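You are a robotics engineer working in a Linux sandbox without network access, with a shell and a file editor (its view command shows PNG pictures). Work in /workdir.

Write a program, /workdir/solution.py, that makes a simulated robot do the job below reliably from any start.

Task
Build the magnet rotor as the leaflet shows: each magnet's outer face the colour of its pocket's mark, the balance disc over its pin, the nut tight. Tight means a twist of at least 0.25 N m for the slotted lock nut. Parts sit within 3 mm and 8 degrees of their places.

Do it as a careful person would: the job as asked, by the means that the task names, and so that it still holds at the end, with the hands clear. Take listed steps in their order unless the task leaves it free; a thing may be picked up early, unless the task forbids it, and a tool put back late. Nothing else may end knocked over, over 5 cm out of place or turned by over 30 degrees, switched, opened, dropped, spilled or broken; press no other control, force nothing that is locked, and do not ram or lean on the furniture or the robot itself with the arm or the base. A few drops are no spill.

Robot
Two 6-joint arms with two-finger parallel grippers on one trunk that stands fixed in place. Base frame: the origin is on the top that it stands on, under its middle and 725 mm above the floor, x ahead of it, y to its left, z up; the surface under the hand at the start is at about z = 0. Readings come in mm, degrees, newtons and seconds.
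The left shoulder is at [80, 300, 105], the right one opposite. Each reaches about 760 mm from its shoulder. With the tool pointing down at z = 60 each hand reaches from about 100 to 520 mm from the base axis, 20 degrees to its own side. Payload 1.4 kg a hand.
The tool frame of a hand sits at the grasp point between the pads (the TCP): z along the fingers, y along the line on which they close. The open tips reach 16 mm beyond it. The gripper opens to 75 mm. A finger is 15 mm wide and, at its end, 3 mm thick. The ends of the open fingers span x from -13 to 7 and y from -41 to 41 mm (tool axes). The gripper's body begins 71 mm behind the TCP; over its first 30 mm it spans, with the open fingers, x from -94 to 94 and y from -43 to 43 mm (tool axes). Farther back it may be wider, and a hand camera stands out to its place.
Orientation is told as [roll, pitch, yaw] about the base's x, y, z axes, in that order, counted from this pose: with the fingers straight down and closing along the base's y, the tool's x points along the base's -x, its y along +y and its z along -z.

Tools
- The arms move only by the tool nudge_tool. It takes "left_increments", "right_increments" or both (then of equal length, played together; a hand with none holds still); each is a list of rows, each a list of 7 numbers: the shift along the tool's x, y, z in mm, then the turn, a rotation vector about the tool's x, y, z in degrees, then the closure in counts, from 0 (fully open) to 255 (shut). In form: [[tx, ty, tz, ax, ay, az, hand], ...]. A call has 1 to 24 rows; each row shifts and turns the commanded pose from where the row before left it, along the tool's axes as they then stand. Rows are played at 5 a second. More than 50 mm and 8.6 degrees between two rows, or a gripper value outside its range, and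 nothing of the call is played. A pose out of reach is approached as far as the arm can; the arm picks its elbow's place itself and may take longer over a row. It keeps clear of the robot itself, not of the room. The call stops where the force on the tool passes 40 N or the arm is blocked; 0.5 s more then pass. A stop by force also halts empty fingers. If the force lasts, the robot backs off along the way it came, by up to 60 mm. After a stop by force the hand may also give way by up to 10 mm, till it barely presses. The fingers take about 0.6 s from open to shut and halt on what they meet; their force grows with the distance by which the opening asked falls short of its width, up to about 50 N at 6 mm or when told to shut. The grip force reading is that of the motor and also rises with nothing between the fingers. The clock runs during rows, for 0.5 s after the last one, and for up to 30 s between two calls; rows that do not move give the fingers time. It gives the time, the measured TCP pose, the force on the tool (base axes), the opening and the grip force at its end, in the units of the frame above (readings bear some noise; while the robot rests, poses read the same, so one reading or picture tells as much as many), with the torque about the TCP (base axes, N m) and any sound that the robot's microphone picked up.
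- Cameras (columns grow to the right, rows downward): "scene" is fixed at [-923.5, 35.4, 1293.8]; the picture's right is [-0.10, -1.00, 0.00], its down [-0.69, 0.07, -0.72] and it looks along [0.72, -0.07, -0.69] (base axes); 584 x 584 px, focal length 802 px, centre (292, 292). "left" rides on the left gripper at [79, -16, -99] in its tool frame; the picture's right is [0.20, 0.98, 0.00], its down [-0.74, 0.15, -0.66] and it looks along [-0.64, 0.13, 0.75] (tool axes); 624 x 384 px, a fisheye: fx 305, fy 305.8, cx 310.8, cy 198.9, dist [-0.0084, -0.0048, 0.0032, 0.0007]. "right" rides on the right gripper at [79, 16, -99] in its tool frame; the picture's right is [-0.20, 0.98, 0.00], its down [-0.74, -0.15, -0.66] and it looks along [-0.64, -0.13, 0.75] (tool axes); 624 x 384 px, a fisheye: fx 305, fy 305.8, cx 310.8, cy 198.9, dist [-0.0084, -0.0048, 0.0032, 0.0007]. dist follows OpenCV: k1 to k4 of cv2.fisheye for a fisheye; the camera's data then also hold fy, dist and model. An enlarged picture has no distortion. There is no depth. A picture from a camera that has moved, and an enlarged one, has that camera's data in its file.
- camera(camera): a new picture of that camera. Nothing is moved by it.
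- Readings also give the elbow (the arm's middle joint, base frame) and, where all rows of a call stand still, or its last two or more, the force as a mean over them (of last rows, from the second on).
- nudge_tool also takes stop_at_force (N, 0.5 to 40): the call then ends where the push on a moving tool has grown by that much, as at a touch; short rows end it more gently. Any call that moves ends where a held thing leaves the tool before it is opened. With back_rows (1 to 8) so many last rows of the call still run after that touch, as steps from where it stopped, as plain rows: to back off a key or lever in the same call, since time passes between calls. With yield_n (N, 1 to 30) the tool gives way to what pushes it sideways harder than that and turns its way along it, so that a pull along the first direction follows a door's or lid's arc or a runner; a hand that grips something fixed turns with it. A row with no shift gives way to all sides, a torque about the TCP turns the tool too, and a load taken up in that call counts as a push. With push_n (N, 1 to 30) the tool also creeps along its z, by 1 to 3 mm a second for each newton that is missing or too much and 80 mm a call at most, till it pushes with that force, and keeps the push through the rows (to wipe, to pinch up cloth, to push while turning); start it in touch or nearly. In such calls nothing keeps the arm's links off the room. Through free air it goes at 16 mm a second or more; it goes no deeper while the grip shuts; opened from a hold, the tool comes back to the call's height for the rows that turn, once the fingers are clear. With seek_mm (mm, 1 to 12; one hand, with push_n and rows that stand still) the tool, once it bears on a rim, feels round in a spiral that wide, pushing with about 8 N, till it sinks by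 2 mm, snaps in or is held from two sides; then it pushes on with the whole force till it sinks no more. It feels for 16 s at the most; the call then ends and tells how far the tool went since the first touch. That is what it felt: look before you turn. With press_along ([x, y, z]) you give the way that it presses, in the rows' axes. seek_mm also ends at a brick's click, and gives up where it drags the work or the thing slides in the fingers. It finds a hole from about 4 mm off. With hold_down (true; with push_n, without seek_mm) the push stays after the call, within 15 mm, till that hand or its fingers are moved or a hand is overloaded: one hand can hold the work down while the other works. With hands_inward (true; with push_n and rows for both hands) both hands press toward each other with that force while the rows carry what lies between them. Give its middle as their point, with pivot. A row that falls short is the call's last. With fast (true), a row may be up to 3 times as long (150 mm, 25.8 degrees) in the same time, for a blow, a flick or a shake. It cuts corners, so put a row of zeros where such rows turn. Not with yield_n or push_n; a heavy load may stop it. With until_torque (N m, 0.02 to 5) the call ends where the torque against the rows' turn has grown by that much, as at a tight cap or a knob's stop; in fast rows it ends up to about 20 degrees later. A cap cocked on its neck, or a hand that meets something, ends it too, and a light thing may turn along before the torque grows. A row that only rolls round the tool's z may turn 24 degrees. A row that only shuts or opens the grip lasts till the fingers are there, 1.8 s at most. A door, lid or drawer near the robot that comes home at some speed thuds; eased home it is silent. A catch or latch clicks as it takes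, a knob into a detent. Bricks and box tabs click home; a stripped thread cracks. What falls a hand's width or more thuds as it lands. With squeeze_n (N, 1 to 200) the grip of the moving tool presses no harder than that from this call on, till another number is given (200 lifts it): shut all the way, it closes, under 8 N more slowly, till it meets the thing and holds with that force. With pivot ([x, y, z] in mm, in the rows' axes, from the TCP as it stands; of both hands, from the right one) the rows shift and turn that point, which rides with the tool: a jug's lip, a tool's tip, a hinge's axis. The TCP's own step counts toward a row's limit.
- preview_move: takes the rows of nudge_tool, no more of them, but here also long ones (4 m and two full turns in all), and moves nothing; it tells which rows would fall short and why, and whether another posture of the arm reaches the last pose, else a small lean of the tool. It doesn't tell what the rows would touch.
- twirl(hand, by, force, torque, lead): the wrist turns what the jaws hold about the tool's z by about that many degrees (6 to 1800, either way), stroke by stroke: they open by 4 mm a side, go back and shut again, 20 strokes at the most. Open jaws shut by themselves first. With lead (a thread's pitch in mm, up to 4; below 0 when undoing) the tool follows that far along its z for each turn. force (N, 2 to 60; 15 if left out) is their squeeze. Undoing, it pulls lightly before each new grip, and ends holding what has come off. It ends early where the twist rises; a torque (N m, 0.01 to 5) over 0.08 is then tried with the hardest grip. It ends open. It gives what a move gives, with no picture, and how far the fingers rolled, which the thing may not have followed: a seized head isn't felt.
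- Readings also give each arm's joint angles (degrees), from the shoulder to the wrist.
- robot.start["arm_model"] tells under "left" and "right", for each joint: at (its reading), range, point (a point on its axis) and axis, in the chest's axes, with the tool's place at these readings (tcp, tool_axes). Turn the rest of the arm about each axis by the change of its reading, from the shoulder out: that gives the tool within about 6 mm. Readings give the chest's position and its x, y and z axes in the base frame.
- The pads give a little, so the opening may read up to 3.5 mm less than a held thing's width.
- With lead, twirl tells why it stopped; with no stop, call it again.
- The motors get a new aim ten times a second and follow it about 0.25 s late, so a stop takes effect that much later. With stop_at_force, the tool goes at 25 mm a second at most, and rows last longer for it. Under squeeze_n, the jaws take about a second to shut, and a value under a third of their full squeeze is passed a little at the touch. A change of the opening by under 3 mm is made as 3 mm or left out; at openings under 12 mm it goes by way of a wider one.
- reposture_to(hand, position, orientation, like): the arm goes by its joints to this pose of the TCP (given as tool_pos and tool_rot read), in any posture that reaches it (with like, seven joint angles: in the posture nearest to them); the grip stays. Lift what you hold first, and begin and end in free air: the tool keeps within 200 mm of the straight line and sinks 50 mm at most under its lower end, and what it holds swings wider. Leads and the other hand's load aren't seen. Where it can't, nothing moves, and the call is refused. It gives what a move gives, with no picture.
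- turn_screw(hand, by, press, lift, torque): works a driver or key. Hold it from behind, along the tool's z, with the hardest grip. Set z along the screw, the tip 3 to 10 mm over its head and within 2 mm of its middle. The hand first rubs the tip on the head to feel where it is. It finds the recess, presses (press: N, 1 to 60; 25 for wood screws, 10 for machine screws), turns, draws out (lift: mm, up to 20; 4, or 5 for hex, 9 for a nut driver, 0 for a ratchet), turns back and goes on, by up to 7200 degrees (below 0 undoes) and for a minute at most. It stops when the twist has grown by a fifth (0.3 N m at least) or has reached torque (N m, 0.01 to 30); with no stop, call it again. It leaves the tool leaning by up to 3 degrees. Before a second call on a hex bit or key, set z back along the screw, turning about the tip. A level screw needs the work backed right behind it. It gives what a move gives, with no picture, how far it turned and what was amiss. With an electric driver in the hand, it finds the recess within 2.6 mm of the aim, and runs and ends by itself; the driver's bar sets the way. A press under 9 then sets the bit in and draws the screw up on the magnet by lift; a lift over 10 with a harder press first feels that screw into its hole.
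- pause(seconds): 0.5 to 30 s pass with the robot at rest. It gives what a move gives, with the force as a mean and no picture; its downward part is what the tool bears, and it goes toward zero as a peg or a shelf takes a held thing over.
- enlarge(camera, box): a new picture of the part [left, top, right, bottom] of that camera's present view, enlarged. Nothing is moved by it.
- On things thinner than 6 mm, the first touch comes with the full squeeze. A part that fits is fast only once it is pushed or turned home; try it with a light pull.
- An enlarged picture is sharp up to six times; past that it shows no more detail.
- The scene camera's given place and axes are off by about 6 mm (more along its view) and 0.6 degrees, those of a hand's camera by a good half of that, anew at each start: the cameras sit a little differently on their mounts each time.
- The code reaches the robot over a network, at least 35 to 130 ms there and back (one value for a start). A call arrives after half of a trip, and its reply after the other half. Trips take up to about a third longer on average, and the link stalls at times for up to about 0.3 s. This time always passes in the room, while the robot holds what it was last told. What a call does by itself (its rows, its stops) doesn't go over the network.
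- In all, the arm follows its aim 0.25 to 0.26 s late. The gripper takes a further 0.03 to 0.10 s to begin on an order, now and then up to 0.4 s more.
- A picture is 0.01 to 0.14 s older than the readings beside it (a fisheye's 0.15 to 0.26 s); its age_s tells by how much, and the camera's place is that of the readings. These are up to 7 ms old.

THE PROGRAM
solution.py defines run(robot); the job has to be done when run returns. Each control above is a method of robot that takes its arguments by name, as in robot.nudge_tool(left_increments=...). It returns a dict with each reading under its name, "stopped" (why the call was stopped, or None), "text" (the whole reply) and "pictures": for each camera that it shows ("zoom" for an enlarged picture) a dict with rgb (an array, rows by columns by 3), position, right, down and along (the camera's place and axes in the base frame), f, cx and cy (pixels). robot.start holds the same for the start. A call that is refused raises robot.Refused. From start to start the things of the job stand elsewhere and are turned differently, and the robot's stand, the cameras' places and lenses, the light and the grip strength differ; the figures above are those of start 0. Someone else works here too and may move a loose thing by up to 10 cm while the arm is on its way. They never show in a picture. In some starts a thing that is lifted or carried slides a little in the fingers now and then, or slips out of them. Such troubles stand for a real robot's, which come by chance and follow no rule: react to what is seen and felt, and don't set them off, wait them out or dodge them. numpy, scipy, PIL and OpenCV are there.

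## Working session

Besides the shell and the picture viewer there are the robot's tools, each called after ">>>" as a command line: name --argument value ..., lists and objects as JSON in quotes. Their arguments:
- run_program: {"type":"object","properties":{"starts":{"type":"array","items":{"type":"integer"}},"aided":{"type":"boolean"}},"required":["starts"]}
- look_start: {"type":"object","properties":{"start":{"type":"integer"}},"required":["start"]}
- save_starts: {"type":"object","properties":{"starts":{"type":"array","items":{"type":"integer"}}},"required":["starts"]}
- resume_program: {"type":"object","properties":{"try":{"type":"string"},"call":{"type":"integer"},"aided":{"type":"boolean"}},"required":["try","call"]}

Start 0 reads:
time: 0.0
left_tool_pos: [305.2, 295.9, 177.5]
left_tool_rot: [-0.6, -28.4, 0.1]
left_force: [-0.5, 0.1, 0.2]
left_moment: [-0.02, 0.0, 0.01]
left_width: 75.0
left_gripper_force: 0.1
left_joint angles: [0.7, -21.3, 0.0, 111.6, 61.3, 89.8, 0.7]
left_elbow: [-15.9, 301.0, 351.1]
right_tool_pos: [396.5, -296.0, 124.5]
right_tool_rot: [0.4, 0.9, -0.2]
right_force: [0.9, 0.5, 0.0]
right_moment: [0.0, -0.01, 0.03]
right_width: 75.0
right_gripper_force: 0.0
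right_joint angles: [0.4, 25.4, 0.0, 73.7, 81.8, 89.6, 0.6]
right_elbow: [193.0, -298.9, 343.9]
chest position: [0.1, -0.1, 105.0]
chest axes: [[1.0, 0.0, 0.0], [0.0, 1.0, 0.0], [0.0, 0.0, 1.0]]
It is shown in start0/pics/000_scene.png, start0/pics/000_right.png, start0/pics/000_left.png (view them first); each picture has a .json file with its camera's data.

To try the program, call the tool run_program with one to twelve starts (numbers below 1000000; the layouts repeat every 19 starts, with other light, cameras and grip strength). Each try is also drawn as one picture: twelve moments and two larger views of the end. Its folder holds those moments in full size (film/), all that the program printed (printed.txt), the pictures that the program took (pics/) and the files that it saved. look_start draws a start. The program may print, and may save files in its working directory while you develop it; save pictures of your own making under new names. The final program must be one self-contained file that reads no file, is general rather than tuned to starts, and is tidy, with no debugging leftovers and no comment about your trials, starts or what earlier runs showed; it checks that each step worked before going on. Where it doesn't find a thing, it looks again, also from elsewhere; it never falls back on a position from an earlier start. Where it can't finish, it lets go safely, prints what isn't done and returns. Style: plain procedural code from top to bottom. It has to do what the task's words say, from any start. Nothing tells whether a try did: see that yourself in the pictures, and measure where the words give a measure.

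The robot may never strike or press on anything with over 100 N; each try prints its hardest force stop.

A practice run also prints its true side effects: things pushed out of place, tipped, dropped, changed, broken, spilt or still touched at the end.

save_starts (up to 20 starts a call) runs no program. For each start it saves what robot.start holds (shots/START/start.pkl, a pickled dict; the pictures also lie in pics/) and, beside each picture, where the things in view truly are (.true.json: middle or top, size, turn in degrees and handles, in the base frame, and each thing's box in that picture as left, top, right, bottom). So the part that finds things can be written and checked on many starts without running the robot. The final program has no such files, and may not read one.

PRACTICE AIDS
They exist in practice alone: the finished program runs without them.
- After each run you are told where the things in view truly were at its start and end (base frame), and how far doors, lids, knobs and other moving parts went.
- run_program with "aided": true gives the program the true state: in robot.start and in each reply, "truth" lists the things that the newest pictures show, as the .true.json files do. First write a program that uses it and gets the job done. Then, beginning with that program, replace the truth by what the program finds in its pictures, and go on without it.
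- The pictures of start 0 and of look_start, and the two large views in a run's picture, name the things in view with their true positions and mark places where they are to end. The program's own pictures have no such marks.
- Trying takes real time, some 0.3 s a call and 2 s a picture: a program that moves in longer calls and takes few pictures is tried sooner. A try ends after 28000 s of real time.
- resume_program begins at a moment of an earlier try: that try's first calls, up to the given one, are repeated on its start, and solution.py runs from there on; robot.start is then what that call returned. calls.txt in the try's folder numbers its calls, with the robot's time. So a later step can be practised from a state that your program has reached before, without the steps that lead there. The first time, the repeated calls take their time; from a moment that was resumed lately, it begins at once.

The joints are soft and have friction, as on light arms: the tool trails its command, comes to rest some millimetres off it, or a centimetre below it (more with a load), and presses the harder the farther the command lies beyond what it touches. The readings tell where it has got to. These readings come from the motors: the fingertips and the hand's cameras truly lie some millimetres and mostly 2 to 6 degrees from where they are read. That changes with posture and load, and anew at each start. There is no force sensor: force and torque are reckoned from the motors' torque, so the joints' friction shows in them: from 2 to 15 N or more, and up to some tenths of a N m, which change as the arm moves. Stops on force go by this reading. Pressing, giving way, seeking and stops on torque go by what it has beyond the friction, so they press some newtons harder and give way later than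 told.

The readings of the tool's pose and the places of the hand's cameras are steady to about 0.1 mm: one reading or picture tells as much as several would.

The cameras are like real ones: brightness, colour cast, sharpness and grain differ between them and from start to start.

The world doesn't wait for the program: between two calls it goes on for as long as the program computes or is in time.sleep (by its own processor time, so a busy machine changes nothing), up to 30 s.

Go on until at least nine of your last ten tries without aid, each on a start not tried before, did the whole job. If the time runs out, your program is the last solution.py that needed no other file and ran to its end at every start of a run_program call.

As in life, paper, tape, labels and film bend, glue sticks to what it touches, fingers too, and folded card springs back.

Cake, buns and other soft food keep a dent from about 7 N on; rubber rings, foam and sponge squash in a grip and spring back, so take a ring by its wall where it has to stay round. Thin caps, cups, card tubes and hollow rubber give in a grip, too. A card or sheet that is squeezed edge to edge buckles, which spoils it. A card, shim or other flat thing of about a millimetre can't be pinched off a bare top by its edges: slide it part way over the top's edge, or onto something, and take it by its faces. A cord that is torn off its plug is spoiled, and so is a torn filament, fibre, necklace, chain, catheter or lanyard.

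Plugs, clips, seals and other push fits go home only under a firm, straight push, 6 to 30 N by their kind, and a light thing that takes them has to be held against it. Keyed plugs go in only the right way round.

```bash
cd /workdir; ls -laR . | head -50; cat start0/pics/*.json; nproc; free -g; python3 -V; pip list 2>/dev/null
```

```text
.:
total 16
drwxr-xr-x  4 agent agent 4096 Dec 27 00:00 .
drwxr-xr-x 22 root  root  4096 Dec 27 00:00 ..
drwxr-xr-x  2 agent agent 4096 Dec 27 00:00 pics
drwxr-xr-x  3 agent agent 4096 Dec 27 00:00 start0

./pics:
total 8
drwxr-xr-x 2 agent agent 4096 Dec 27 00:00 .
drwxr-xr-x 4 agent agent 4096 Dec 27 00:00 ..

./start0:
total 12
drwxr-xr-x 3 agent agent 4096 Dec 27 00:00 .
drwxr-xr-x 4 agent agent 4096 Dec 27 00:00 ..
drwxr-xr-x 2 agent agent 4096 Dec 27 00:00 pics

./start0/pics:
total 1164
drwxr-xr-x 2 agent agent   4096 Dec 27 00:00 .
drwxr-xr-x 3 agent agent   4096 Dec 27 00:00 ..
-rw-r--r-- 1 agent agent    271 Jan  1  1970 000_left.json
-rw-r--r-- 1 agent agent 284607 Jan  1  1970 000_left.png
-rw-r--r-- 1 agent agent    272 Jan  1  1970 000_right.json
-rw-r--r-- 1 agent agent 298826 Jan  1  1970 000_right.png
-rw-r--r-- 1 agent agent    193 Jan  1  1970 000_scene.json
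-rw-r--r-- 1 agent agent 583221 Jan  1  1970 000_scene.png
{"position": [188.4, 280.3, 227.4], "right": [-0.1762, 0.9787, -0.1053], "down": [0.337, 0.1605, 0.9278], "along": [0.9249, 0.128, -0.3581], "f": 305.0, "cx": 310.8, "cy": 198.9, "fy": 305.8, "dist": [-0.0084, -0.0048, 0.0032, 0.0007], "model": "fisheye", "age_s": 0.222}{"position": [319.0, -280.9, 224.7], "right": [0.2059, 0.9786, 0.0034], "down": [0.7474, -0.1595, 0.645], "along": [0.6317, -0.1303, -0.7642], "f": 305.0, "cx": 310.8, "cy": 198.9, "fy": 305.8, "dist": [-0.0084, -0.0048, 0.0032, 0.0007], "model": "fisheye", "age_s": 0.22}{"position": [-923.5, 35.4, 1293.8], "right": [-0.097, -0.9953, 0.0], "down": [-0.6886, 0.0671, -0.722], "along": [0.7186, -0.07, -0.6919], "f": 802.3, "cx": 292.0, "cy": 292.0, "age_s": 0.039}2
               total        used        free      shared  buff/cache   available
Mem:               3           0           3           0           0           3
Swap:              0           0           0
Python 3.13.15
```

View /workdir/start0/pics/000_scene.png

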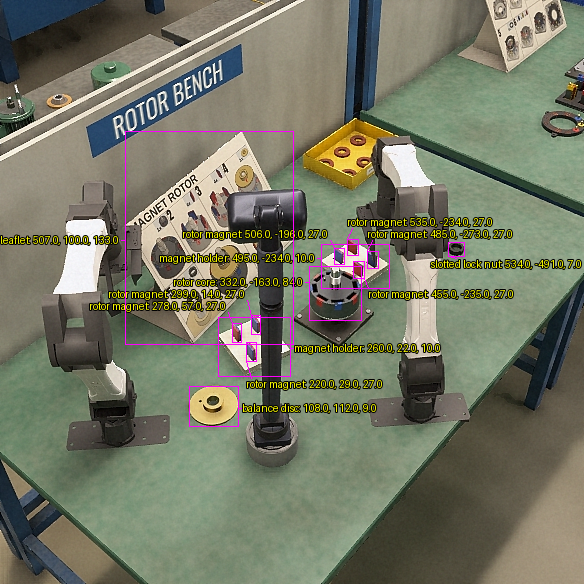

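View /workdir/start0/pics/000_right.png

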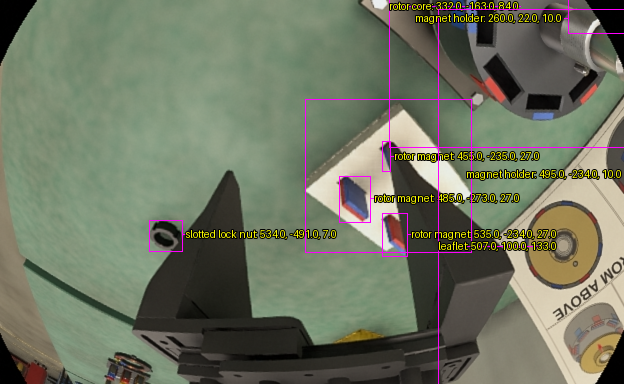

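View /workdir/start0/pics/000_left.png

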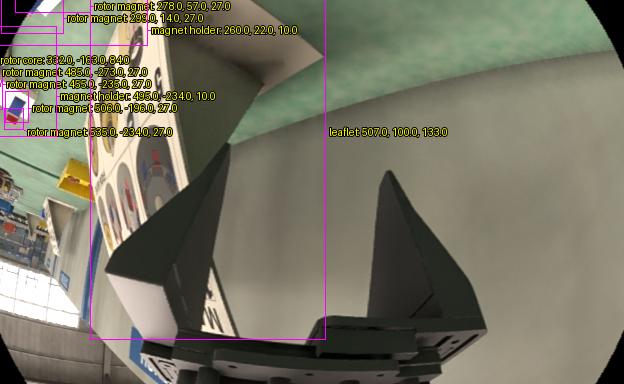

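>>> save_starts --starts '[0,1,2,3,4,5,6,7,8,9,10,11,12,13,14,15,16,17,18]'

```text
shots/0: start.pkl, pics/000_scene.true.json, pics/000_right.true.json, pics/000_left.true.json
shots/1: start.pkl, pics/000_scene.true.json, pics/000_right.true.json, pics/000_left.true.json
shots/2: start.pkl, pics/000_scene.true.json, pics/000_right.true.json, pics/000_left.true.json
shots/3: start.pkl, pics/000_scene.true.json, pics/000_right.true.json, pics/000_left.true.json
shots/4: start.pkl, pics/000_scene.true.json, pics/000_right.true.json, pics/000_left.true.json
shots/5: start.pkl, pics/000_scene.true.json, pics/000_right.true.json, pics/000_left.true.json
shots/6: start.pkl, pics/000_scene.true.json, pics/000_right.true.json, pics/000_left.true.json
shots/7: start.pkl, pics/000_scene.true.json, pics/000_right.true.json, pics/000_left.true.json
shots/8: start.pkl, pics/000_scene.true.json, pics/000_right.true.json, pics/000_left.true.json
shots/9: start.pkl, pics/000_scene.true.json, pics/000_right.true.json, pics/000_left.true.json
shots/10: start.pkl, pics/000_scene.true.json, pics/000_right.true.json, pics/000_left.true.json
shots/11: start.pkl, pics/000_scene.true.json, pics/000_right.true.json, pics/000_left.true.json
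shots/12: start.pkl, pics/000_scene.true.json, pics/000_right.true.json, pics/000_left.true.json
shots/13: start.pkl, pics/000_scene.true.json, pics/000_right.true.json, pics/000_left.true.json
shots/14: start.pkl, pics/000_scene.true.json, pics/000_right.true.json, pics/000_left.true.json
shots/15: start.pkl, pics/000_scene.true.json, pics/000_right.true.json, pics/000_left.true.json
shots/16: start.pkl, pics/000_scene.true.json, pics/000_right.true.json, pics/000_left.true.json
shots/17: start.pkl, pics/000_scene.true.json, pics/000_right.true.json, pics/000_left.true.json
shots/18: start.pkl, pics/000_scene.true.json, pics/000_right.true.json, pics/000_left.true.json
```

```bash
cd /workdir; ls -R shots | head -40; python3 -c "
import numpy, scipy, cv2, PIL; print(numpy.__version__, scipy.__version__, cv2.__version__, PIL.__version__)"; python3 -c "import matplotlib; print(matplotlib.__version__)"; which gcc g++ cc
```

```text
shots:
0
1
10
11
12
13
14
15
16
17
18
2
3
4
5
6
7
8
9

shots/0:
pics
start.pkl

shots/0/pics:
000_left.json
000_left.png
000_left.true.json
000_right.json
000_right.png
000_right.true.json
000_scene.json
000_scene.png
000_scene.true.json

shots/1:
pics
start.pkl

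2.3.5 1.16.1 4.12.0 12.3.0Traceback (most recent call last):
  File "<string>", line 1, in <module>
    import matplotlib; print(matplotlib.__version__)
    ^^^^^^^^^^^^^^^^^
ModuleNotFoundError: No module named 'matplotlib'
which: no gcc in (/usr/local/sbin:/usr/local/bin:/usr/sbin:/usr/bin:/sbin:/bin)
which: no g++ in (/usr/local/sbin:/usr/local/bin:/usr/sbin:/usr/bin:/sbin:/bin)
which: no cc in (/usr/local/sbin:/usr/local/bin:/usr/sbin:/usr/bin:/sbin:/bin)
```

```bash
cd /workdir; cat shots/0/pics/000_scene.true.json; echo; python3 -c "
import pickle
s=pickle.load(open('shots/0/start.pkl','rb'))
for k,v in s.items():
    if k=='pictures':
        for c,p in v.items(): print(c,{a:(b.shape if a=='rgb' else b) for a,b in p.items()})
    else: print(k,':',v)
"
mkdir -p tmp; python3 -c "
import cv2,numpy as np
for g in range(0,19,4):
    ims=[cv2.imread(f'shots/{i}/pics/000_scene.png') if i<19 else np.zeros((584,584,3),np.uint8) for i in range(g,g+4)]
    cv2.imwrite(f'tmp/sc{g}.png',np.vstack([np.hstack(ims[:2]),np.hstack(ims[2:])]))
"
```

```text
{"time_s": 0.0, "things": [{"name": "rotor magnet", "centre": [220.0, 29.0, 27.0], "size": [8.0, 26.0, 45.0], "yaw": -63.0, "tilt": 0, "foot_top_z": [5.0, 50.0], "box": [246, 342, 256, 361]}, {"name": "rotor magnet", "centre": [278.0, 57.0, 27.0], "size": [8.0, 26.0, 45.0], "yaw": 117.0, "tilt": 0, "foot_top_z": [5.0, 50.0], "box": [232, 323, 241, 342]}, {"name": "rotor magnet", "centre": [299.0, 14.0, 27.0], "size": [8.0, 26.0, 45.0], "yaw": -63.0, "tilt": 0, "foot_top_z": [5.0, 50.0], "box": [251, 315, 260, 334]}, {"name": "rotor magnet", "centre": [455.0, -235.0, 27.0], "size": [8.0, 26.0, 45.0], "yaw": 128.0, "tilt": 0, "foot_top_z": [5.0, 50.0], "box": [353, 261, 364, 278]}, {"name": "rotor magnet", "centre": [506.0, -196.0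, 27.0], "size": [8.0, 26.0, 45.0], "yaw": -52.0, "tilt": 0, "foot_top_z": [5.0, 50.0], "box": [334, 248, 344, 264]}, {"name": "rotor magnet", "centre": [485.0, -273.0, 27.0], "size": [8.0, 26.0, 45.0], "yaw": -52.0, "tilt": 0, "foot_top_z": [5.0, 50.0], "box": [367, 251, 378, 268]}, {"name": "rotor magnet", "centre": [535.0, -234.0, 27.0], "size": [8.0, 26.0, 45.0], "yaw": 128.0, "tilt": 0, "foot_top_z": [5.0, 50.0], "box": [347, 239, 358, 255]}, {"name": "balance disc", "centre": [108.0, 112.0, 9.0], "size": [100.0, 100.0, 18.0], "yaw": -24.0, "tilt": 0, "foot_top_z": [0.0, 18.0], "box": [189, 386, 238, 426]}, {"name": "slotted lock nut", "centre": [534.0, -491.0, 7.0], "size": [38.0, 38.0, 13.0], "yaw": 102.0, "tilt": 0, "foot_top_z": [0.0, 13.0], "box": [448, 242, 464, 256]}, {"name": "rotor core", "centre": [332.0, -163.0, 84.0], "size": [110.0, 110.0, 135.0], "yaw": -45.0, "tilt": 0, "foot_top_z": [16.0, 151.0], "box": [309, 266, 361, 320]}, {"name": "magnet holder", "centre": [495.0, -234.0, 10.0], "size": [110.0, 120.0, 19.0], "yaw": -52.0, "tilt": 0, "foot_top_z": [0.0, 19.0], "box": [321, 244, 389, 288]}, {"name": "leaflet", "centre": [507.0, 100.0, 133.0], "size": [420.0, 193.0, 265.0], "yaw": -37.0, "tilt": 0, "foot_top_z": [0.0, 265.0], "box": [125, 131, 293, 344]}, {"name": "magnet holder", "centre": [260.0, 22.0, 10.0], "size": [110.0, 120.0, 19.0], "yaw": -63.0, "tilt": 0, "foot_top_z": [0.0, 19.0], "box": [218, 317, 290, 376]}]}
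stopped : None
text : time: 0.0
left_tool_pos: [305.2, 295.9, 177.5]
left_tool_rot: [-0.6, -28.4, 0.1]
left_force: [-0.5, 0.1, 0.2]
left_moment: [-0.02, 0.0, 0.01]
left_width: 75.0
left_gripper_force: 0.1
left_joint angles: [0.7, -21.3, 0.0, 111.6, 61.3, 89.8, 0.7]
left_elbow: [-15.9, 301.0, 351.1]
right_tool_pos: [396.5, -296.0, 124.5]
right_tool_rot: [0.4, 0.9, -0.2]
right_force: [0.9, 0.5, 0.0]
right_moment: [0.0, -0.01, 0.03]
right_width: 75.0
right_gripper_force: 0.0
right_joint angles: [0.4, 25.4, 0.0, 73.7, 81.8, 89.6, 0.6]
right_elbow: [193.0, -298.9, 343.9]
chest position: [0.1, -0.1, 105.0]
chest axes: [[1.0, 0.0, 0.0], [0.0, 1.0, 0.0], [0.0, 0.0, 1.0]]
time : 0.0
left_tool_pos : [305.2, 295.9, 177.5]
left_tool_rot : [-0.6, -28.4, 0.1]
left_force : [-0.5, 0.1, 0.2]
left_moment : [-0.02, 0.0, 0.01]
left_width : 75.0
left_gripper_force : 0.1
left_joint angles : [0.7, -21.3, 0.0, 111.6, 61.3, 89.8, 0.7]
left_elbow : [-15.9, 301.0, 351.1]
right_tool_pos : [396.5, -296.0, 124.5]
right_tool_rot : [0.4, 0.9, -0.2]
right_force : [0.9, 0.5, 0.0]
right_moment : [0.0, -0.01, 0.03]
right_width : 75.0
right_gripper_force : 0.0
right_joint angles : [0.4, 25.4, 0.0, 73.7, 81.8, 89.6, 0.6]
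right_elbow : [193.0, -298.9, 343.9]
chest position : [0.1, -0.1, 105.0]
chest axes : [[1.0, 0.0, 0.0], [0.0, 1.0, 0.0], [0.0, 0.0, 1.0]]
scene {'position': array([-923.5,   35.4, 1293.8]), 'right': array([-0.097 , -0.9953,  0.    ]), 'down': array([-0.6886,  0.0671, -0.722 ]), 'along': array([ 0.7186, -0.07  , -0.6919]), 'f': 802.3, 'cx': 292.0, 'cy': 292.0, 'age_s': 0.039, 'rgb': (584, 584, 3)}
right {'position': array([ 319. , -280.9,  224.7]), 'right': array([0.2059, 0.9786, 0.0034]), 'down': array([ 0.7474, -0.1595,  0.645 ]), 'along': array([ 0.6317, -0.1303, -0.7642]), 'f': 305.0, 'cx': 310.8, 'cy': 198.9, 'fy': 305.8, 'dist': array([-0.0084, -0.0048,  0.0032,  0.0007]), 'model': 'fisheye', 'age_s': 0.22, 'rgb': (384, 624, 3)}
left {'position': array([188.4, 280.3, 227.4]), 'right': array([-0.1762,  0.9787, -0.1053]), 'down': array([0.337 , 0.1605, 0.9278]), 'along': array([ 0.9249,  0.128 , -0.3581]), 'f': 305.0, 'cx': 310.8, 'cy': 198.9, 'fy': 305.8, 'dist': array([-0.0084, -0.0048,  0.0032,  0.0007]), 'model': 'fisheye', 'age_s': 0.222, 'rgb': (384, 624, 3)}
arm_model : {'left': {'at': [0.67, -21.28, 0.0, 111.57, 61.31, 89.78, 0.68], 'range': [[-148.0, 173.0], [-88.0, 118.0], [0.0, 0.0], [2.0, 175.0], [-88.0, 88.0], [2.0, 178.0], [-118.0, 118.0]], 'point': [[60.0, 300.0, -40.9], [80.0, 299.7, 0.0], [80.0, 299.7, 0.0], [-15.8, 300.9, 246.0], [229.5, 298.0, 304.8], [299.4, 297.2, 258.5], [281.5, 297.3, 208.7]], 'axis': [[0.0, 0.0, -1.0], [0.0118, 0.9999, 0.0], [0.0, 0.0, 0.0], [0.0118, 0.9999, 0.0], [0.0118, 0.9999, 0.0], [0.8795, -0.0103, 0.4757], [-0.4756, 0.0094, 0.8796]], 'slides': [False, False, False, False, False, False, False], 'tcp': [305.1, 296.0, 72.5], 'tool_axes': [[-0.8796, -0.0016, -0.4756], [0.0031, 1.0, -0.009], [0.4756, -0.0094, -0.8796]]}, 'right':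 {'at': [0.41, 25.35, 0.0, 73.72, 81.8, 89.64, 0.6], 'range': [[-148.0, 173.0], [-88.0, 118.0], [0.0, 0.0], [2.0, 175.0], [-88.0, 88.0], [2.0, 178.0], [-118.0, 118.0]], 'point': [[60.0, -300.0, -40.9], [80.0, -299.8, 0.0], [80.0, -299.8, 0.0], [193.0, -299.0, 238.6], [444.4, -297.2, 259.2], [482.8, -297.0, 184.6], [442.8, -297.1, 149.9]], 'axis': [[0.0, 0.0, 1.0], [-0.0071, 1.0, 0.0], [0.0, 0.0, 0.0], [-0.0071, 1.0, 0.0], [-0.0071, 1.0, 0.0], [-0.9999, -0.0071, 0.0153], [-0.0153, 0.0062, -0.9999]], 'slides': [False, False, False, False, False, False, False], 'tcp': [396.8, -296.1, 19.6], 'tool_axes': [[-0.9999, 0.0034, 0.0153], [0.0035, 1.0, 0.0061], [-0.0153, 0.0062, -0.9999]]}}
```

View /workdir/tmp/sc0.png

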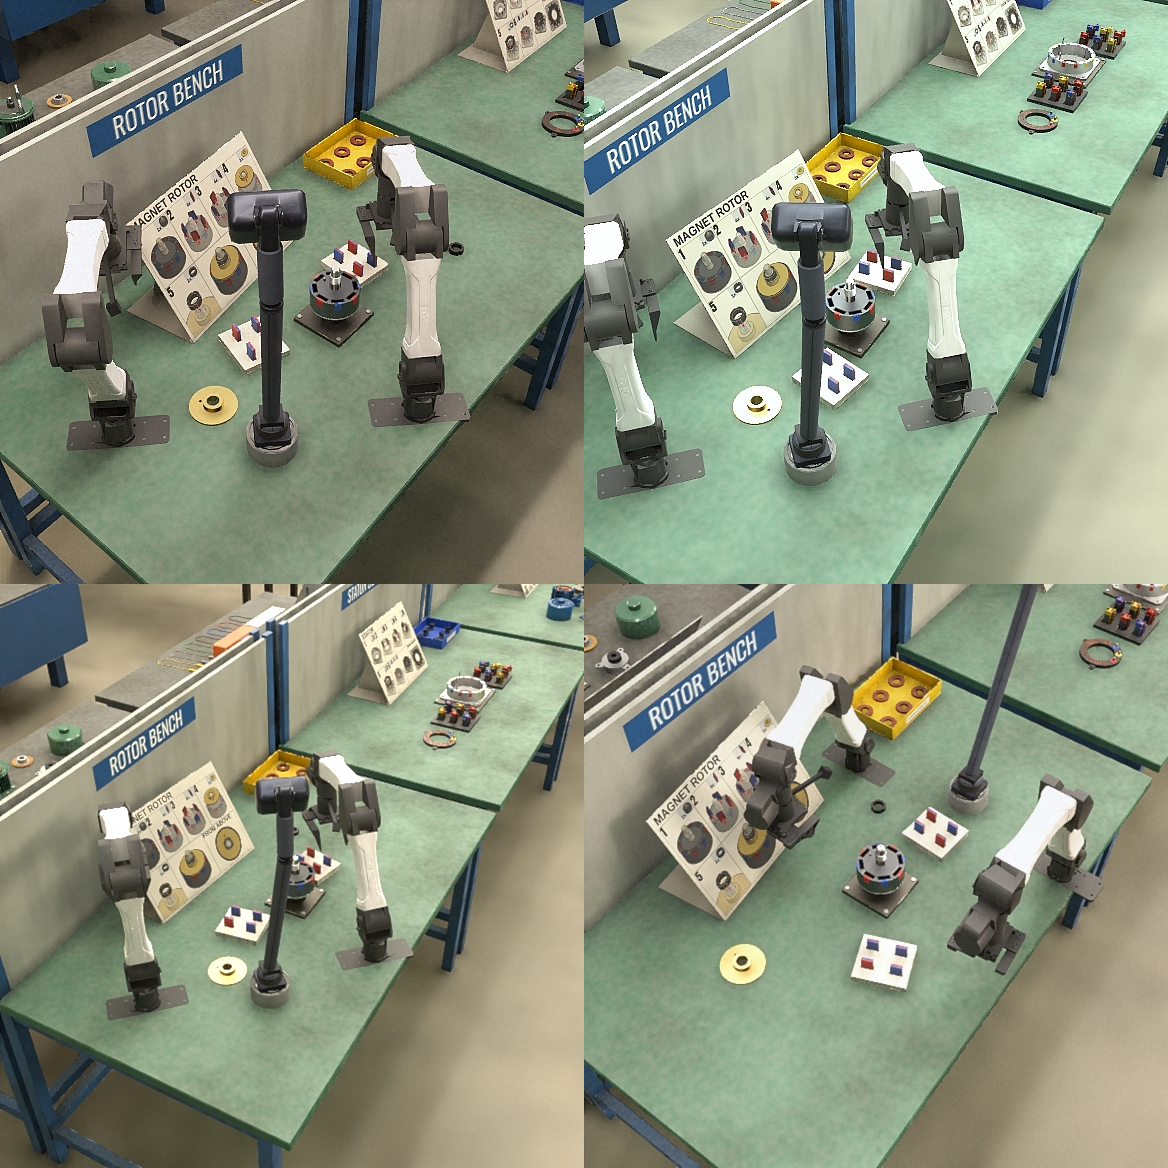

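View /workdir/tmp/sc4.png

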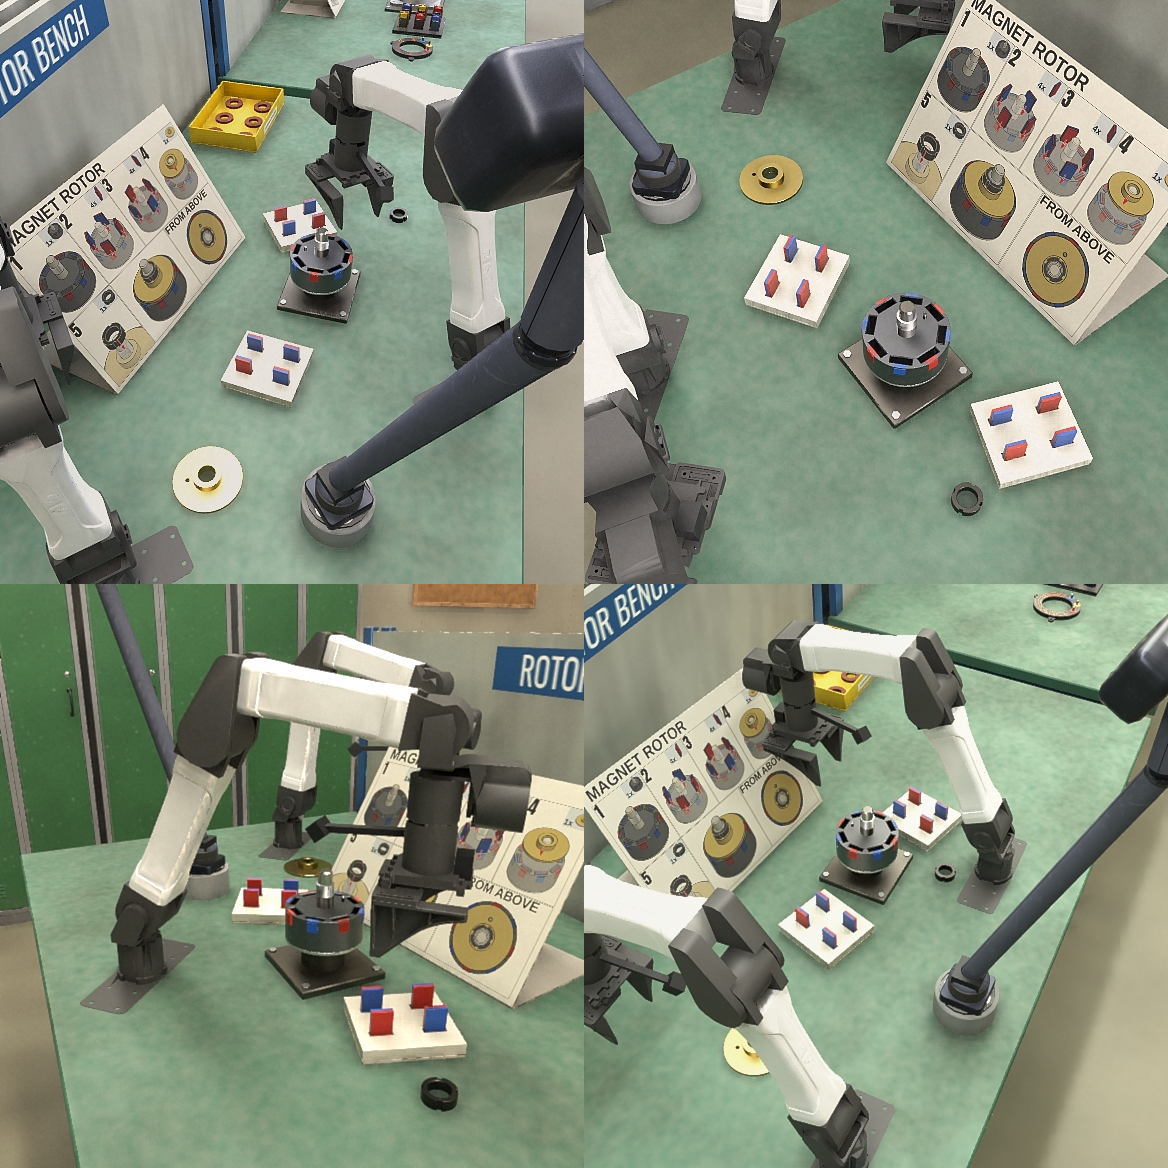

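View /workdir/tmp/sc8.png

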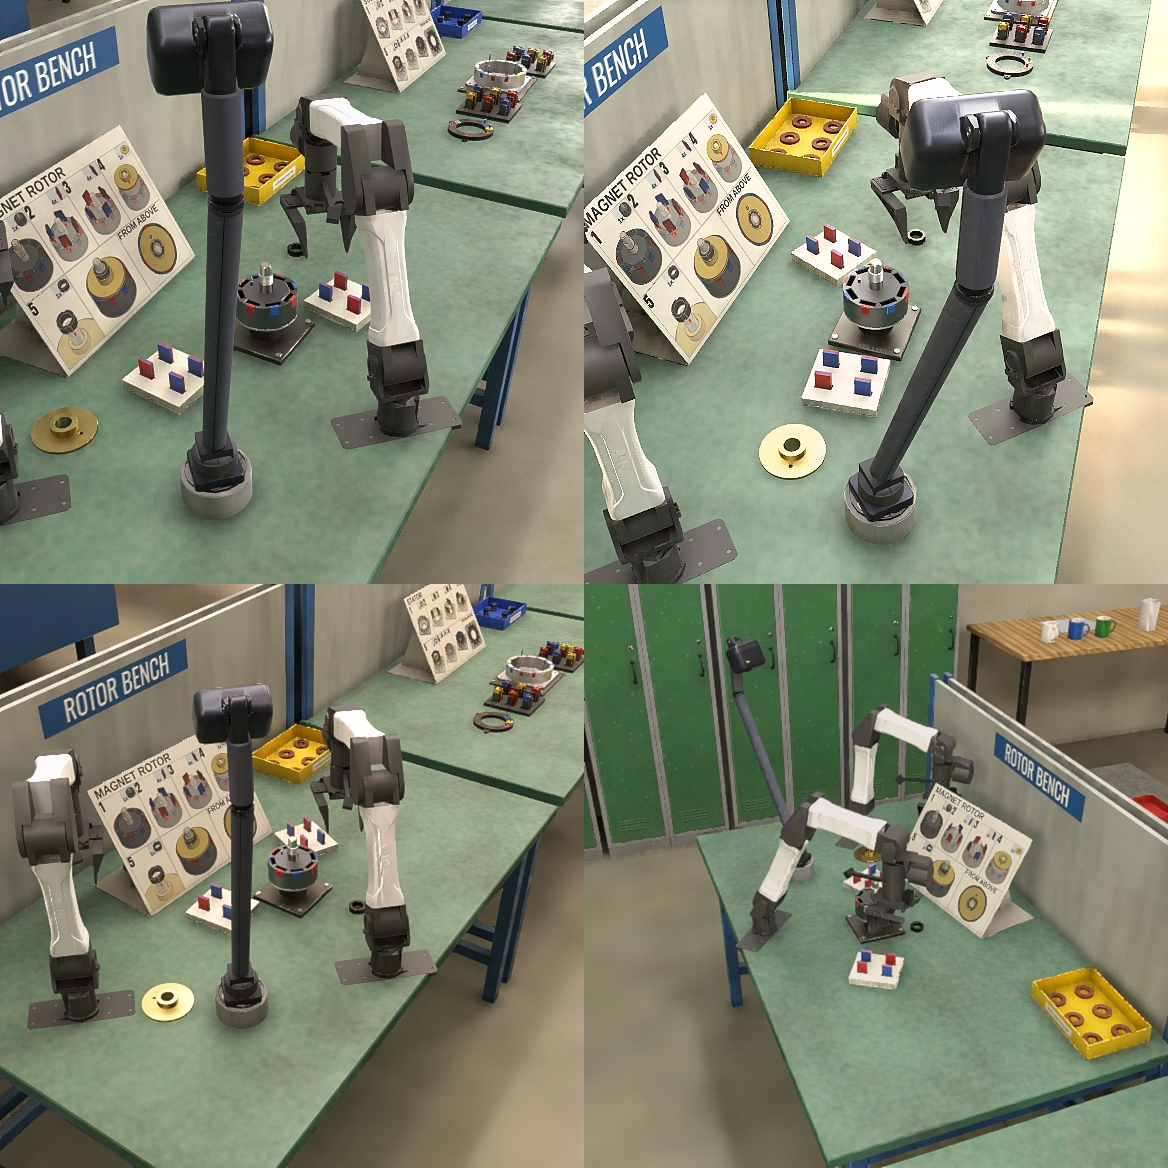

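View /workdir/tmp/sc12.png

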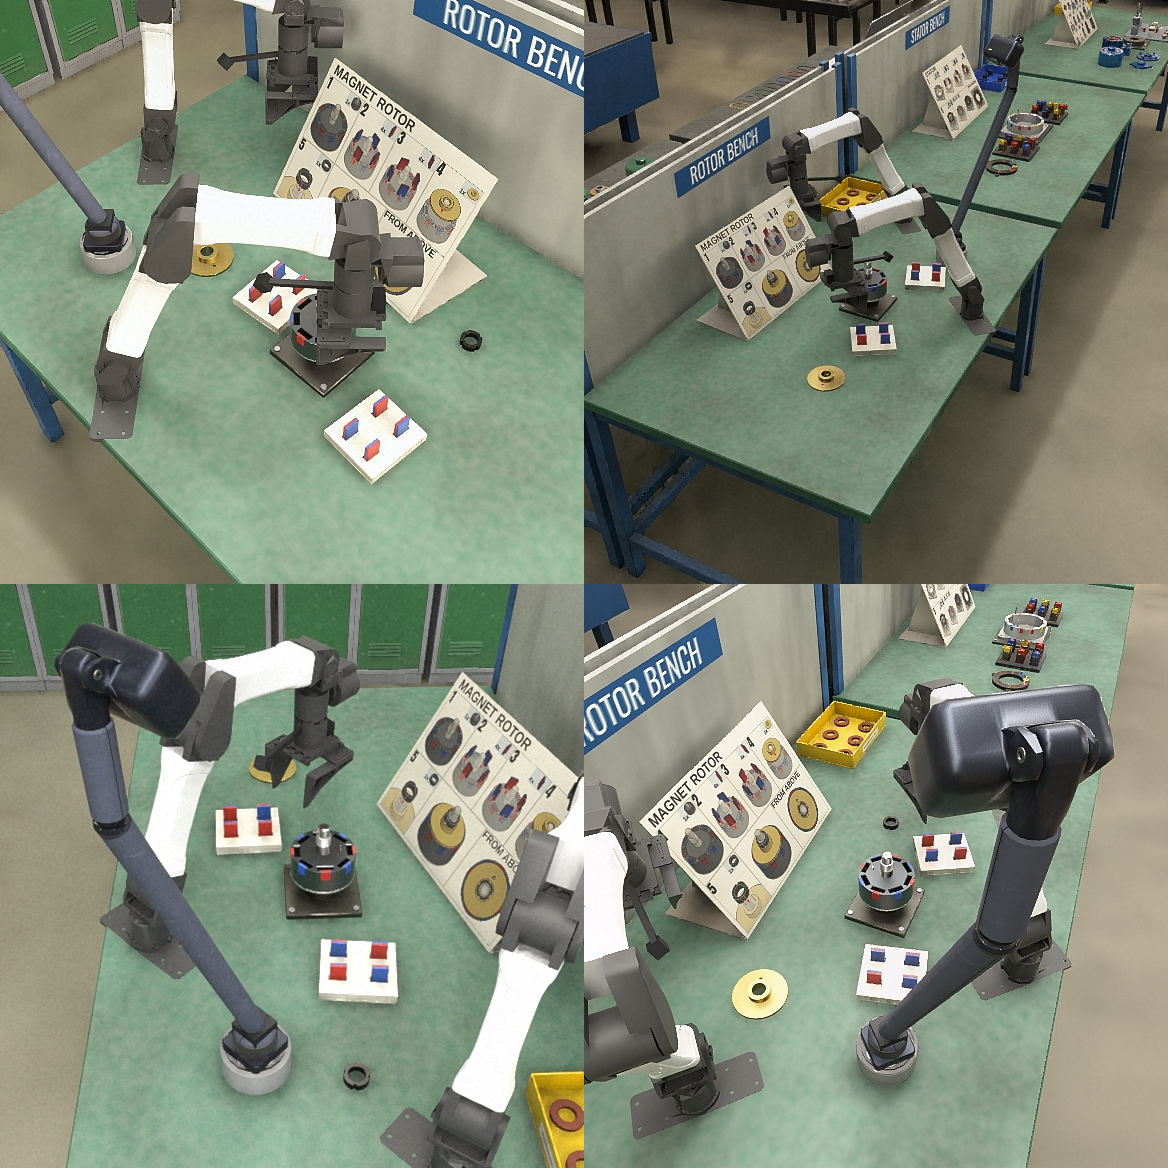

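View /workdir/tmp/sc16.png

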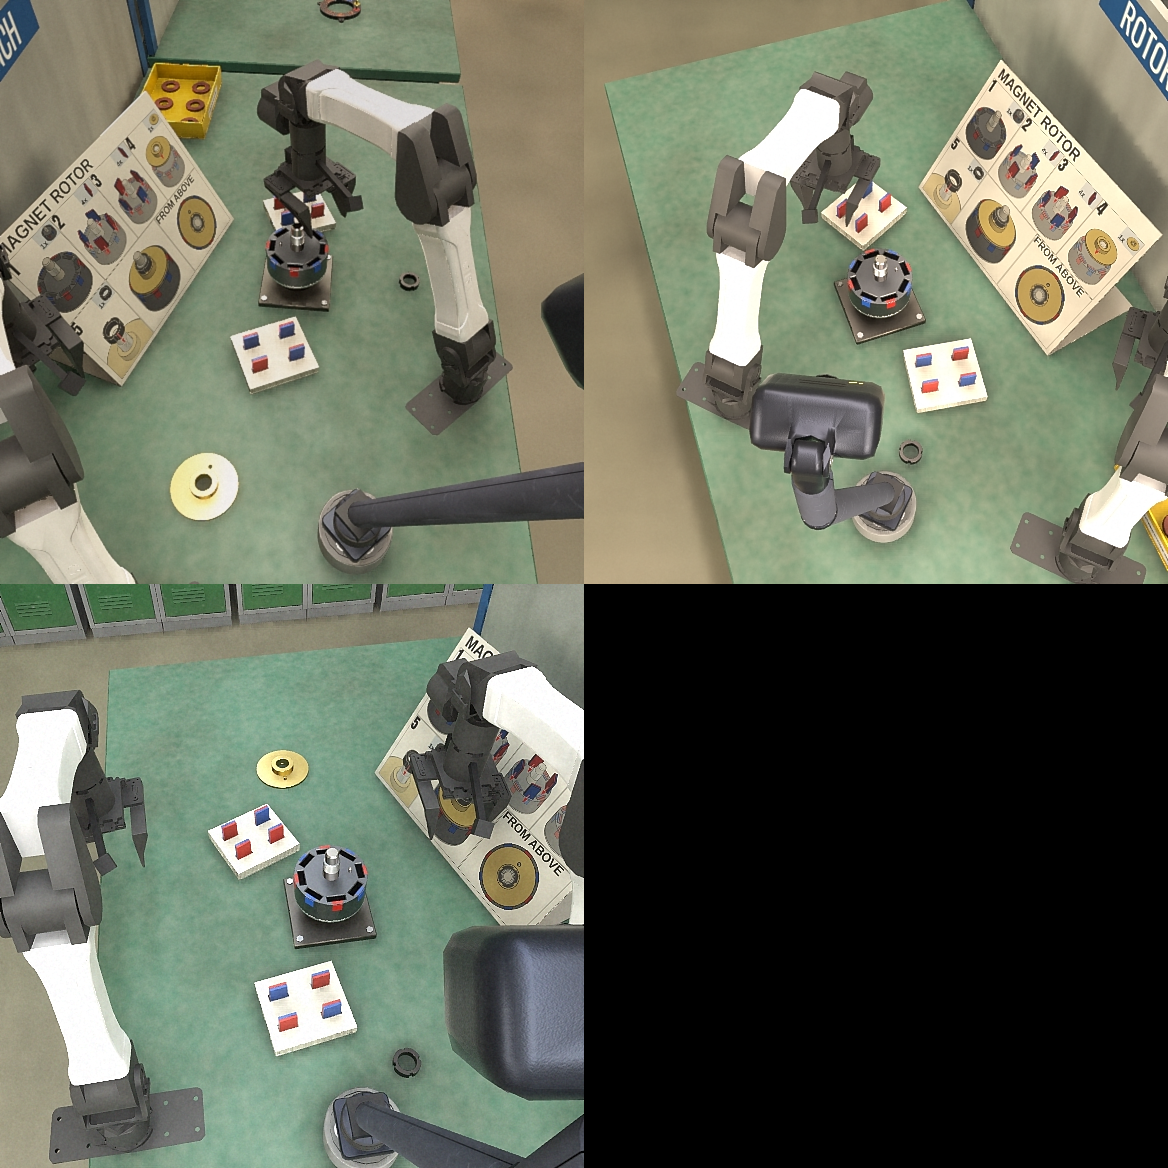

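```bash
cd /workdir; python3 -c "
import json,pickle
for i in range(19):
    T={}
    for c in ['scene','left','right']:
        for t in json.load(open(f'shots/{i}/pics/000_{c}.true.json'))['things']:
            T[(t['name'],tuple(t['centre']))]=t
    s=pickle.load(open(f'shots/{i}/start.pkl','rb'))
    print(i,'nmag',sum(k[0]=='rotor magnet' for k in T),' | '.join(f\"{k[0].split()[-1]} {int(k[1][0])},{int(k[1][1])} y{int(t['yaw'])}\" for k,t in sorted(T.items()) if k[0]!='rotor magnet'))
    print('     ',s['left_tool_pos'],s['left_tool_rot'],s['right_tool_pos'],s['right_tool_rot'],s['pictures']['scene']['position'],s['pictures']['scene']['f'], s['pictures']['left']['f'], set(tuple(t['size']) for t in T.values()) if i in(0,5,11) else '')
"
```

```text
0 nmag 7 disc 108,112 y-24 | leaflet 507,100 y-37 | holder 260,22 y-63 | holder 495,-234 y-52 | core 332,-163 y-45 | nut 534,-491 y102
      [305.2, 295.9, 177.5] [-0.6, -28.4, 0.1] [396.5, -296.0, 124.5] [0.4, 0.9, -0.2] [-923.5   35.4 1293.8] 802.3 305.0 {(110.0, 120.0, 19.0), (420.0, 193.0, 265.0), (100.0, 100.0, 18.0), (38.0, 38.0, 13.0), (8.0, 26.0, 45.0), (110.0, 110.0, 135.0)}
1 nmag 7 disc 171,77 y135 | leaflet 517,0 y-51 | holder 196,-84 y-56 | holder 495,-276 y-40 | core 332,-163 y-45
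      [305.4, 295.7, 122.6] [-0.5, -0.1, -0.1] [397.1, -296.0, 124.6] [0.3, 0.8, 0.1] [-923.4  125.  1300.6] 802.3 305.0 
2 nmag 8 disc 106,86 y-40 | leaflet 540,114 y-51 | holder 256,7 y-36 | holder 453,-256 y-58 | core 332,-163 y-45 | nut 648,-248 y61
      [303.8, 296.0, 136.7] [-0.4, 0.5, 0.1] [398.6, -295.1, 124.3] [0.5, 0.5, 0.0] [-1351.2   324.6  1489.4] 802.3 305.0 
3 nmag 8 disc 694,-142 y165 | leaflet 436,-365 y-174 | holder 148,-1 y176 | holder 513,108 y-158 | core 350,-20 y180 | nut 155,-166 y-18
      [396.3, 295.3, 121.2] [-0.5, 0.5, 0.1] [387.3, -221.0, 124.2] [0.2, 1.0, 0.2] [1242.6  609.4 1536.3] 802.3 305.0 
4 nmag 8 disc 131,135 y-23 | leaflet 531,83 y-56 | holder 256,-30 y-49 | holder 541,-255 y-9 | core 368,-198 y-45 | nut 471,-457 y-1
      [304.4, 295.7, 131.4] [-0.4, 0.3, 0.0] [396.4, -295.3, 124.6] [0.5, 1.0, 0.0] [-272.6  223.   802.3] 588.8 305.0 
5 nmag 8 disc 148,63 y82 | leaflet 539,49 y-44 | holder 233,-123 y-12 | core 403,-233 y-45 | nut 504,-403 y71
      [305.0, 296.4, 128.1] [-0.3, 0.2, 0.1] [163.3, -541.3, 127.7] [-0.6, 0.3, -0.1] [ 449.7 -744.5  946.7] 802.3 305.0 {(110.0, 120.0, 19.0), (420.0, 193.0, 265.0), (100.0, 100.0, 18.0), (38.0, 38.0, 13.0), (8.0, 26.0, 45.0), (110.0, 110.0, 135.0)}
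6 nmag 8 disc 150,173 y43 | leaflet 444,-16 y-36 | holder 156,-43 y-74 | holder 431,-313 y-64 | core 297,-198 y-45 | nut 490,-414 y98
      [299.6, 242.7, 121.9] [-0.5, -0.3, 0.0] [396.4, -296.3, 124.2] [0.3, 1.0, -0.2] [ 522.3 -956.7  457.6] 621.4 305.0 
7 nmag 8 disc 258,204 y-57 | leaflet 547,-126 y-97 | holder 233,-358 y-104 | holder 268,-39 y-107 | seal 571,-654 y24 | core 270,-200 y-90 | nut 137,-252 y103
      [395.6, 295.7, 122.0] [-0.4, 0.6, 0.1] [397.9, -295.9, 124.8] [0.4, 0.6, -0.2] [-165.   705.2 1087.2] 802.3 305.0 
8 nmag 8 disc 185,200 y144 | leaflet 531,121 y-41 | holder 250,21 y-49 | holder 374,-330 y-55 | core 332,-163 y-45 | nut 588,-296 y-164
      [305.3, 295.7, 177.4] [-0.5, -28.5, -0.1] [397.5, -295.0, 124.3] [0.5, 0.8, -0.1] [-758.2  117.4  875.5] 795.4 305.0 
9 nmag 8 disc 153,69 y61 | leaflet 607,70 y-46 | holder 234,-60 y-39 | holder 537,-178 y-68 | core 332,-163 y-45 | nut 519,-348 y119
      [300.4, 296.6, 147.0] [-0.3, 1.3, 0.0] [398.4, -295.1, 124.3] [0.4, 0.7, 0.0] [-556.8  294.9  982.8] 802.3 305.0 
10 nmag 8 disc 44,138 y-29 | leaflet 519,61 y-49 | holder 294,1 y-41 | holder 520,-231 y-71 | core 332,-163 y-45 | nut 250,-291 y-13
      [304.4, 296.5, 128.1] [-0.3, 0.2, 0.1] [396.8, -295.4, 124.5] [0.4, 1.0, 0.0] [-1075.5   109.5  1113.1] 802.3 305.0 
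11 nmag 8 disc 155,195 y161 | leaflet 496,94 y-33 | holder 234,25 y-20 | holder 419,-350 y-78 | core 332,-163 y-45 | nut 442,-123 y-108
      [304.1, 298.0, 128.2] [0.4, 0.2, 0.1] [396.8, -295.8, 124.3] [0.4, 1.0, -0.1] [ 1061.3 -1830.9  1280.4] 802.3 305.0 {(110.0, 120.0, 19.0), (420.0, 193.0, 265.0), (100.0, 100.0, 18.0), (38.0, 38.0, 13.0), (8.0, 26.0, 45.0), (110.0, 110.0, 135.0)}
12 nmag 8 disc 189,-7 y-151 | leaflet 513,54 y-54 | holder 324,-112 y-41 | holder 483,-399 y-50 | core 403,-233 y-45 | nut 662,-212 y-69
      [305.1, 295.4, 126.0] [-0.5, 0.1, 0.0] [396.8, -295.8, 127.9] [0.4, 0.4, -0.1] [  360.2 -1046.   1130.1] 802.3 305.0 
13 nmag 8 disc 538,450 y-35 | holder 376,343 y-103 | seal 170,-425 y145 | seal 224,-371 y-21 | seal 280,-427 y62 | tray 198,-453 y-135 | core 332,163 y-135 | nut 379,16 y-58
      [397.1, 295.6, 121.5] [-0.4, 0.3, 0.1] [387.2, -221.0, 124.5] [0.1, 0.9, 0.2] [ 901.7 2021.7 1371.5] 802.3 305.0 
14 nmag 8 disc 543,480 y62 | leaflet 586,12 y-116 | holder 229,-2 y-141 | holder 358,369 y-133 | seal 224,-371 y-21 | seal 280,-427 y62 | core 332,163 y-135 | nut 79,-121 y120
      [396.7, 295.7, 121.0] [-0.3, 0.4, 0.1] [387.5, -220.9, 124.4] [0.2, 0.9, 0.2] [-454.1 -468.   991.3] 802.3 305.0 
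15 nmag 8 disc 194,165 y-107 | leaflet 539,87 y-43 | holder 133,-71 y-31 | holder 378,-305 y-17 | core 297,-127 y-45 | nut 523,-240 y-39
      [305.5, 295.4, 177.7] [-0.7, -28.5, 0.1] [396.8, -295.2, 124.4] [0.5, 1.0, -0.2] [-318.9  151.   825.3] 513.0 305.0 
16 nmag 8 disc 191,121 y-142 | leaflet 597,-7 y-62 | holder 300,-97 y-19 | holder 532,-346 y-21 | core 403,-233 y-45 | nut 266,-394 y150
      [384.9, 221.2, 141.2] [-0.3, 1.0, -0.1] [397.5, -297.0, 129.2] [0.3, 0.0, 0.0] [-128.1  210.8  843.3] 580.4 305.0 
17 nmag 8 disc 578,456 y79 | holder 495,271 y-108 | seal 170,-425 y145 | seal 224,-371 y-21 | seal 280,-427 y62 | tray 198,-453 y-135 | core 332,163 y-135 | nut 103,-1 y-164
      [395.7, 295.4, 123.4] [-0.3, 0.7, 0.0] [304.4, -295.8, 127.0] [0.4, 0.5, 0.0] [-313.6 -119.6 1265.9] 802.3 305.0 
18 nmag 8 disc 677,10 y92 | leaflet 470,-320 y-161 | holder 184,45 y-171 | holder 504,84 y-156 | core 350,-20 y180 | nut 84,-81 y-85
      [396.3, 294.7, 126.1] [-0.6, 0.5, 0.0] [384.5, -221.7, 129.0] [0.1, 1.3, 0.1] [-196.5  117.   857.2] 627.5 305.0 
```

```bash
cd /workdir; cat > solution.py <<'EOF'
import cv2, numpy as np
def run(robot):
    print(robot.start.keys())
    print(robot.start.get('truth'))
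    boxes={'leafA':[300,0,460,160],'leafB':[380,40,540,200],'leafC':[440,130,584,274],'leafD':[300,110,460,270],'leafE':[400,190,560,350],
      'core':[270,280,380,390],'core2':[245,280,395,430],'disc':[145,138,230,223],'nut':[350,465,415,530],'hold':[380,370,520,510]}
    for k,b in boxes.items():
        r=robot.enlarge(camera='scene',box=b)
        p=r['pictures']['zoom']
        print(k,{a:(v.shape if a=='rgb' else v) for a,v in p.items()}, r['text'])
        cv2.imwrite(k+'.png',p['rgb'][:,:,::-1])
EOF
```

```text
(no output)
```

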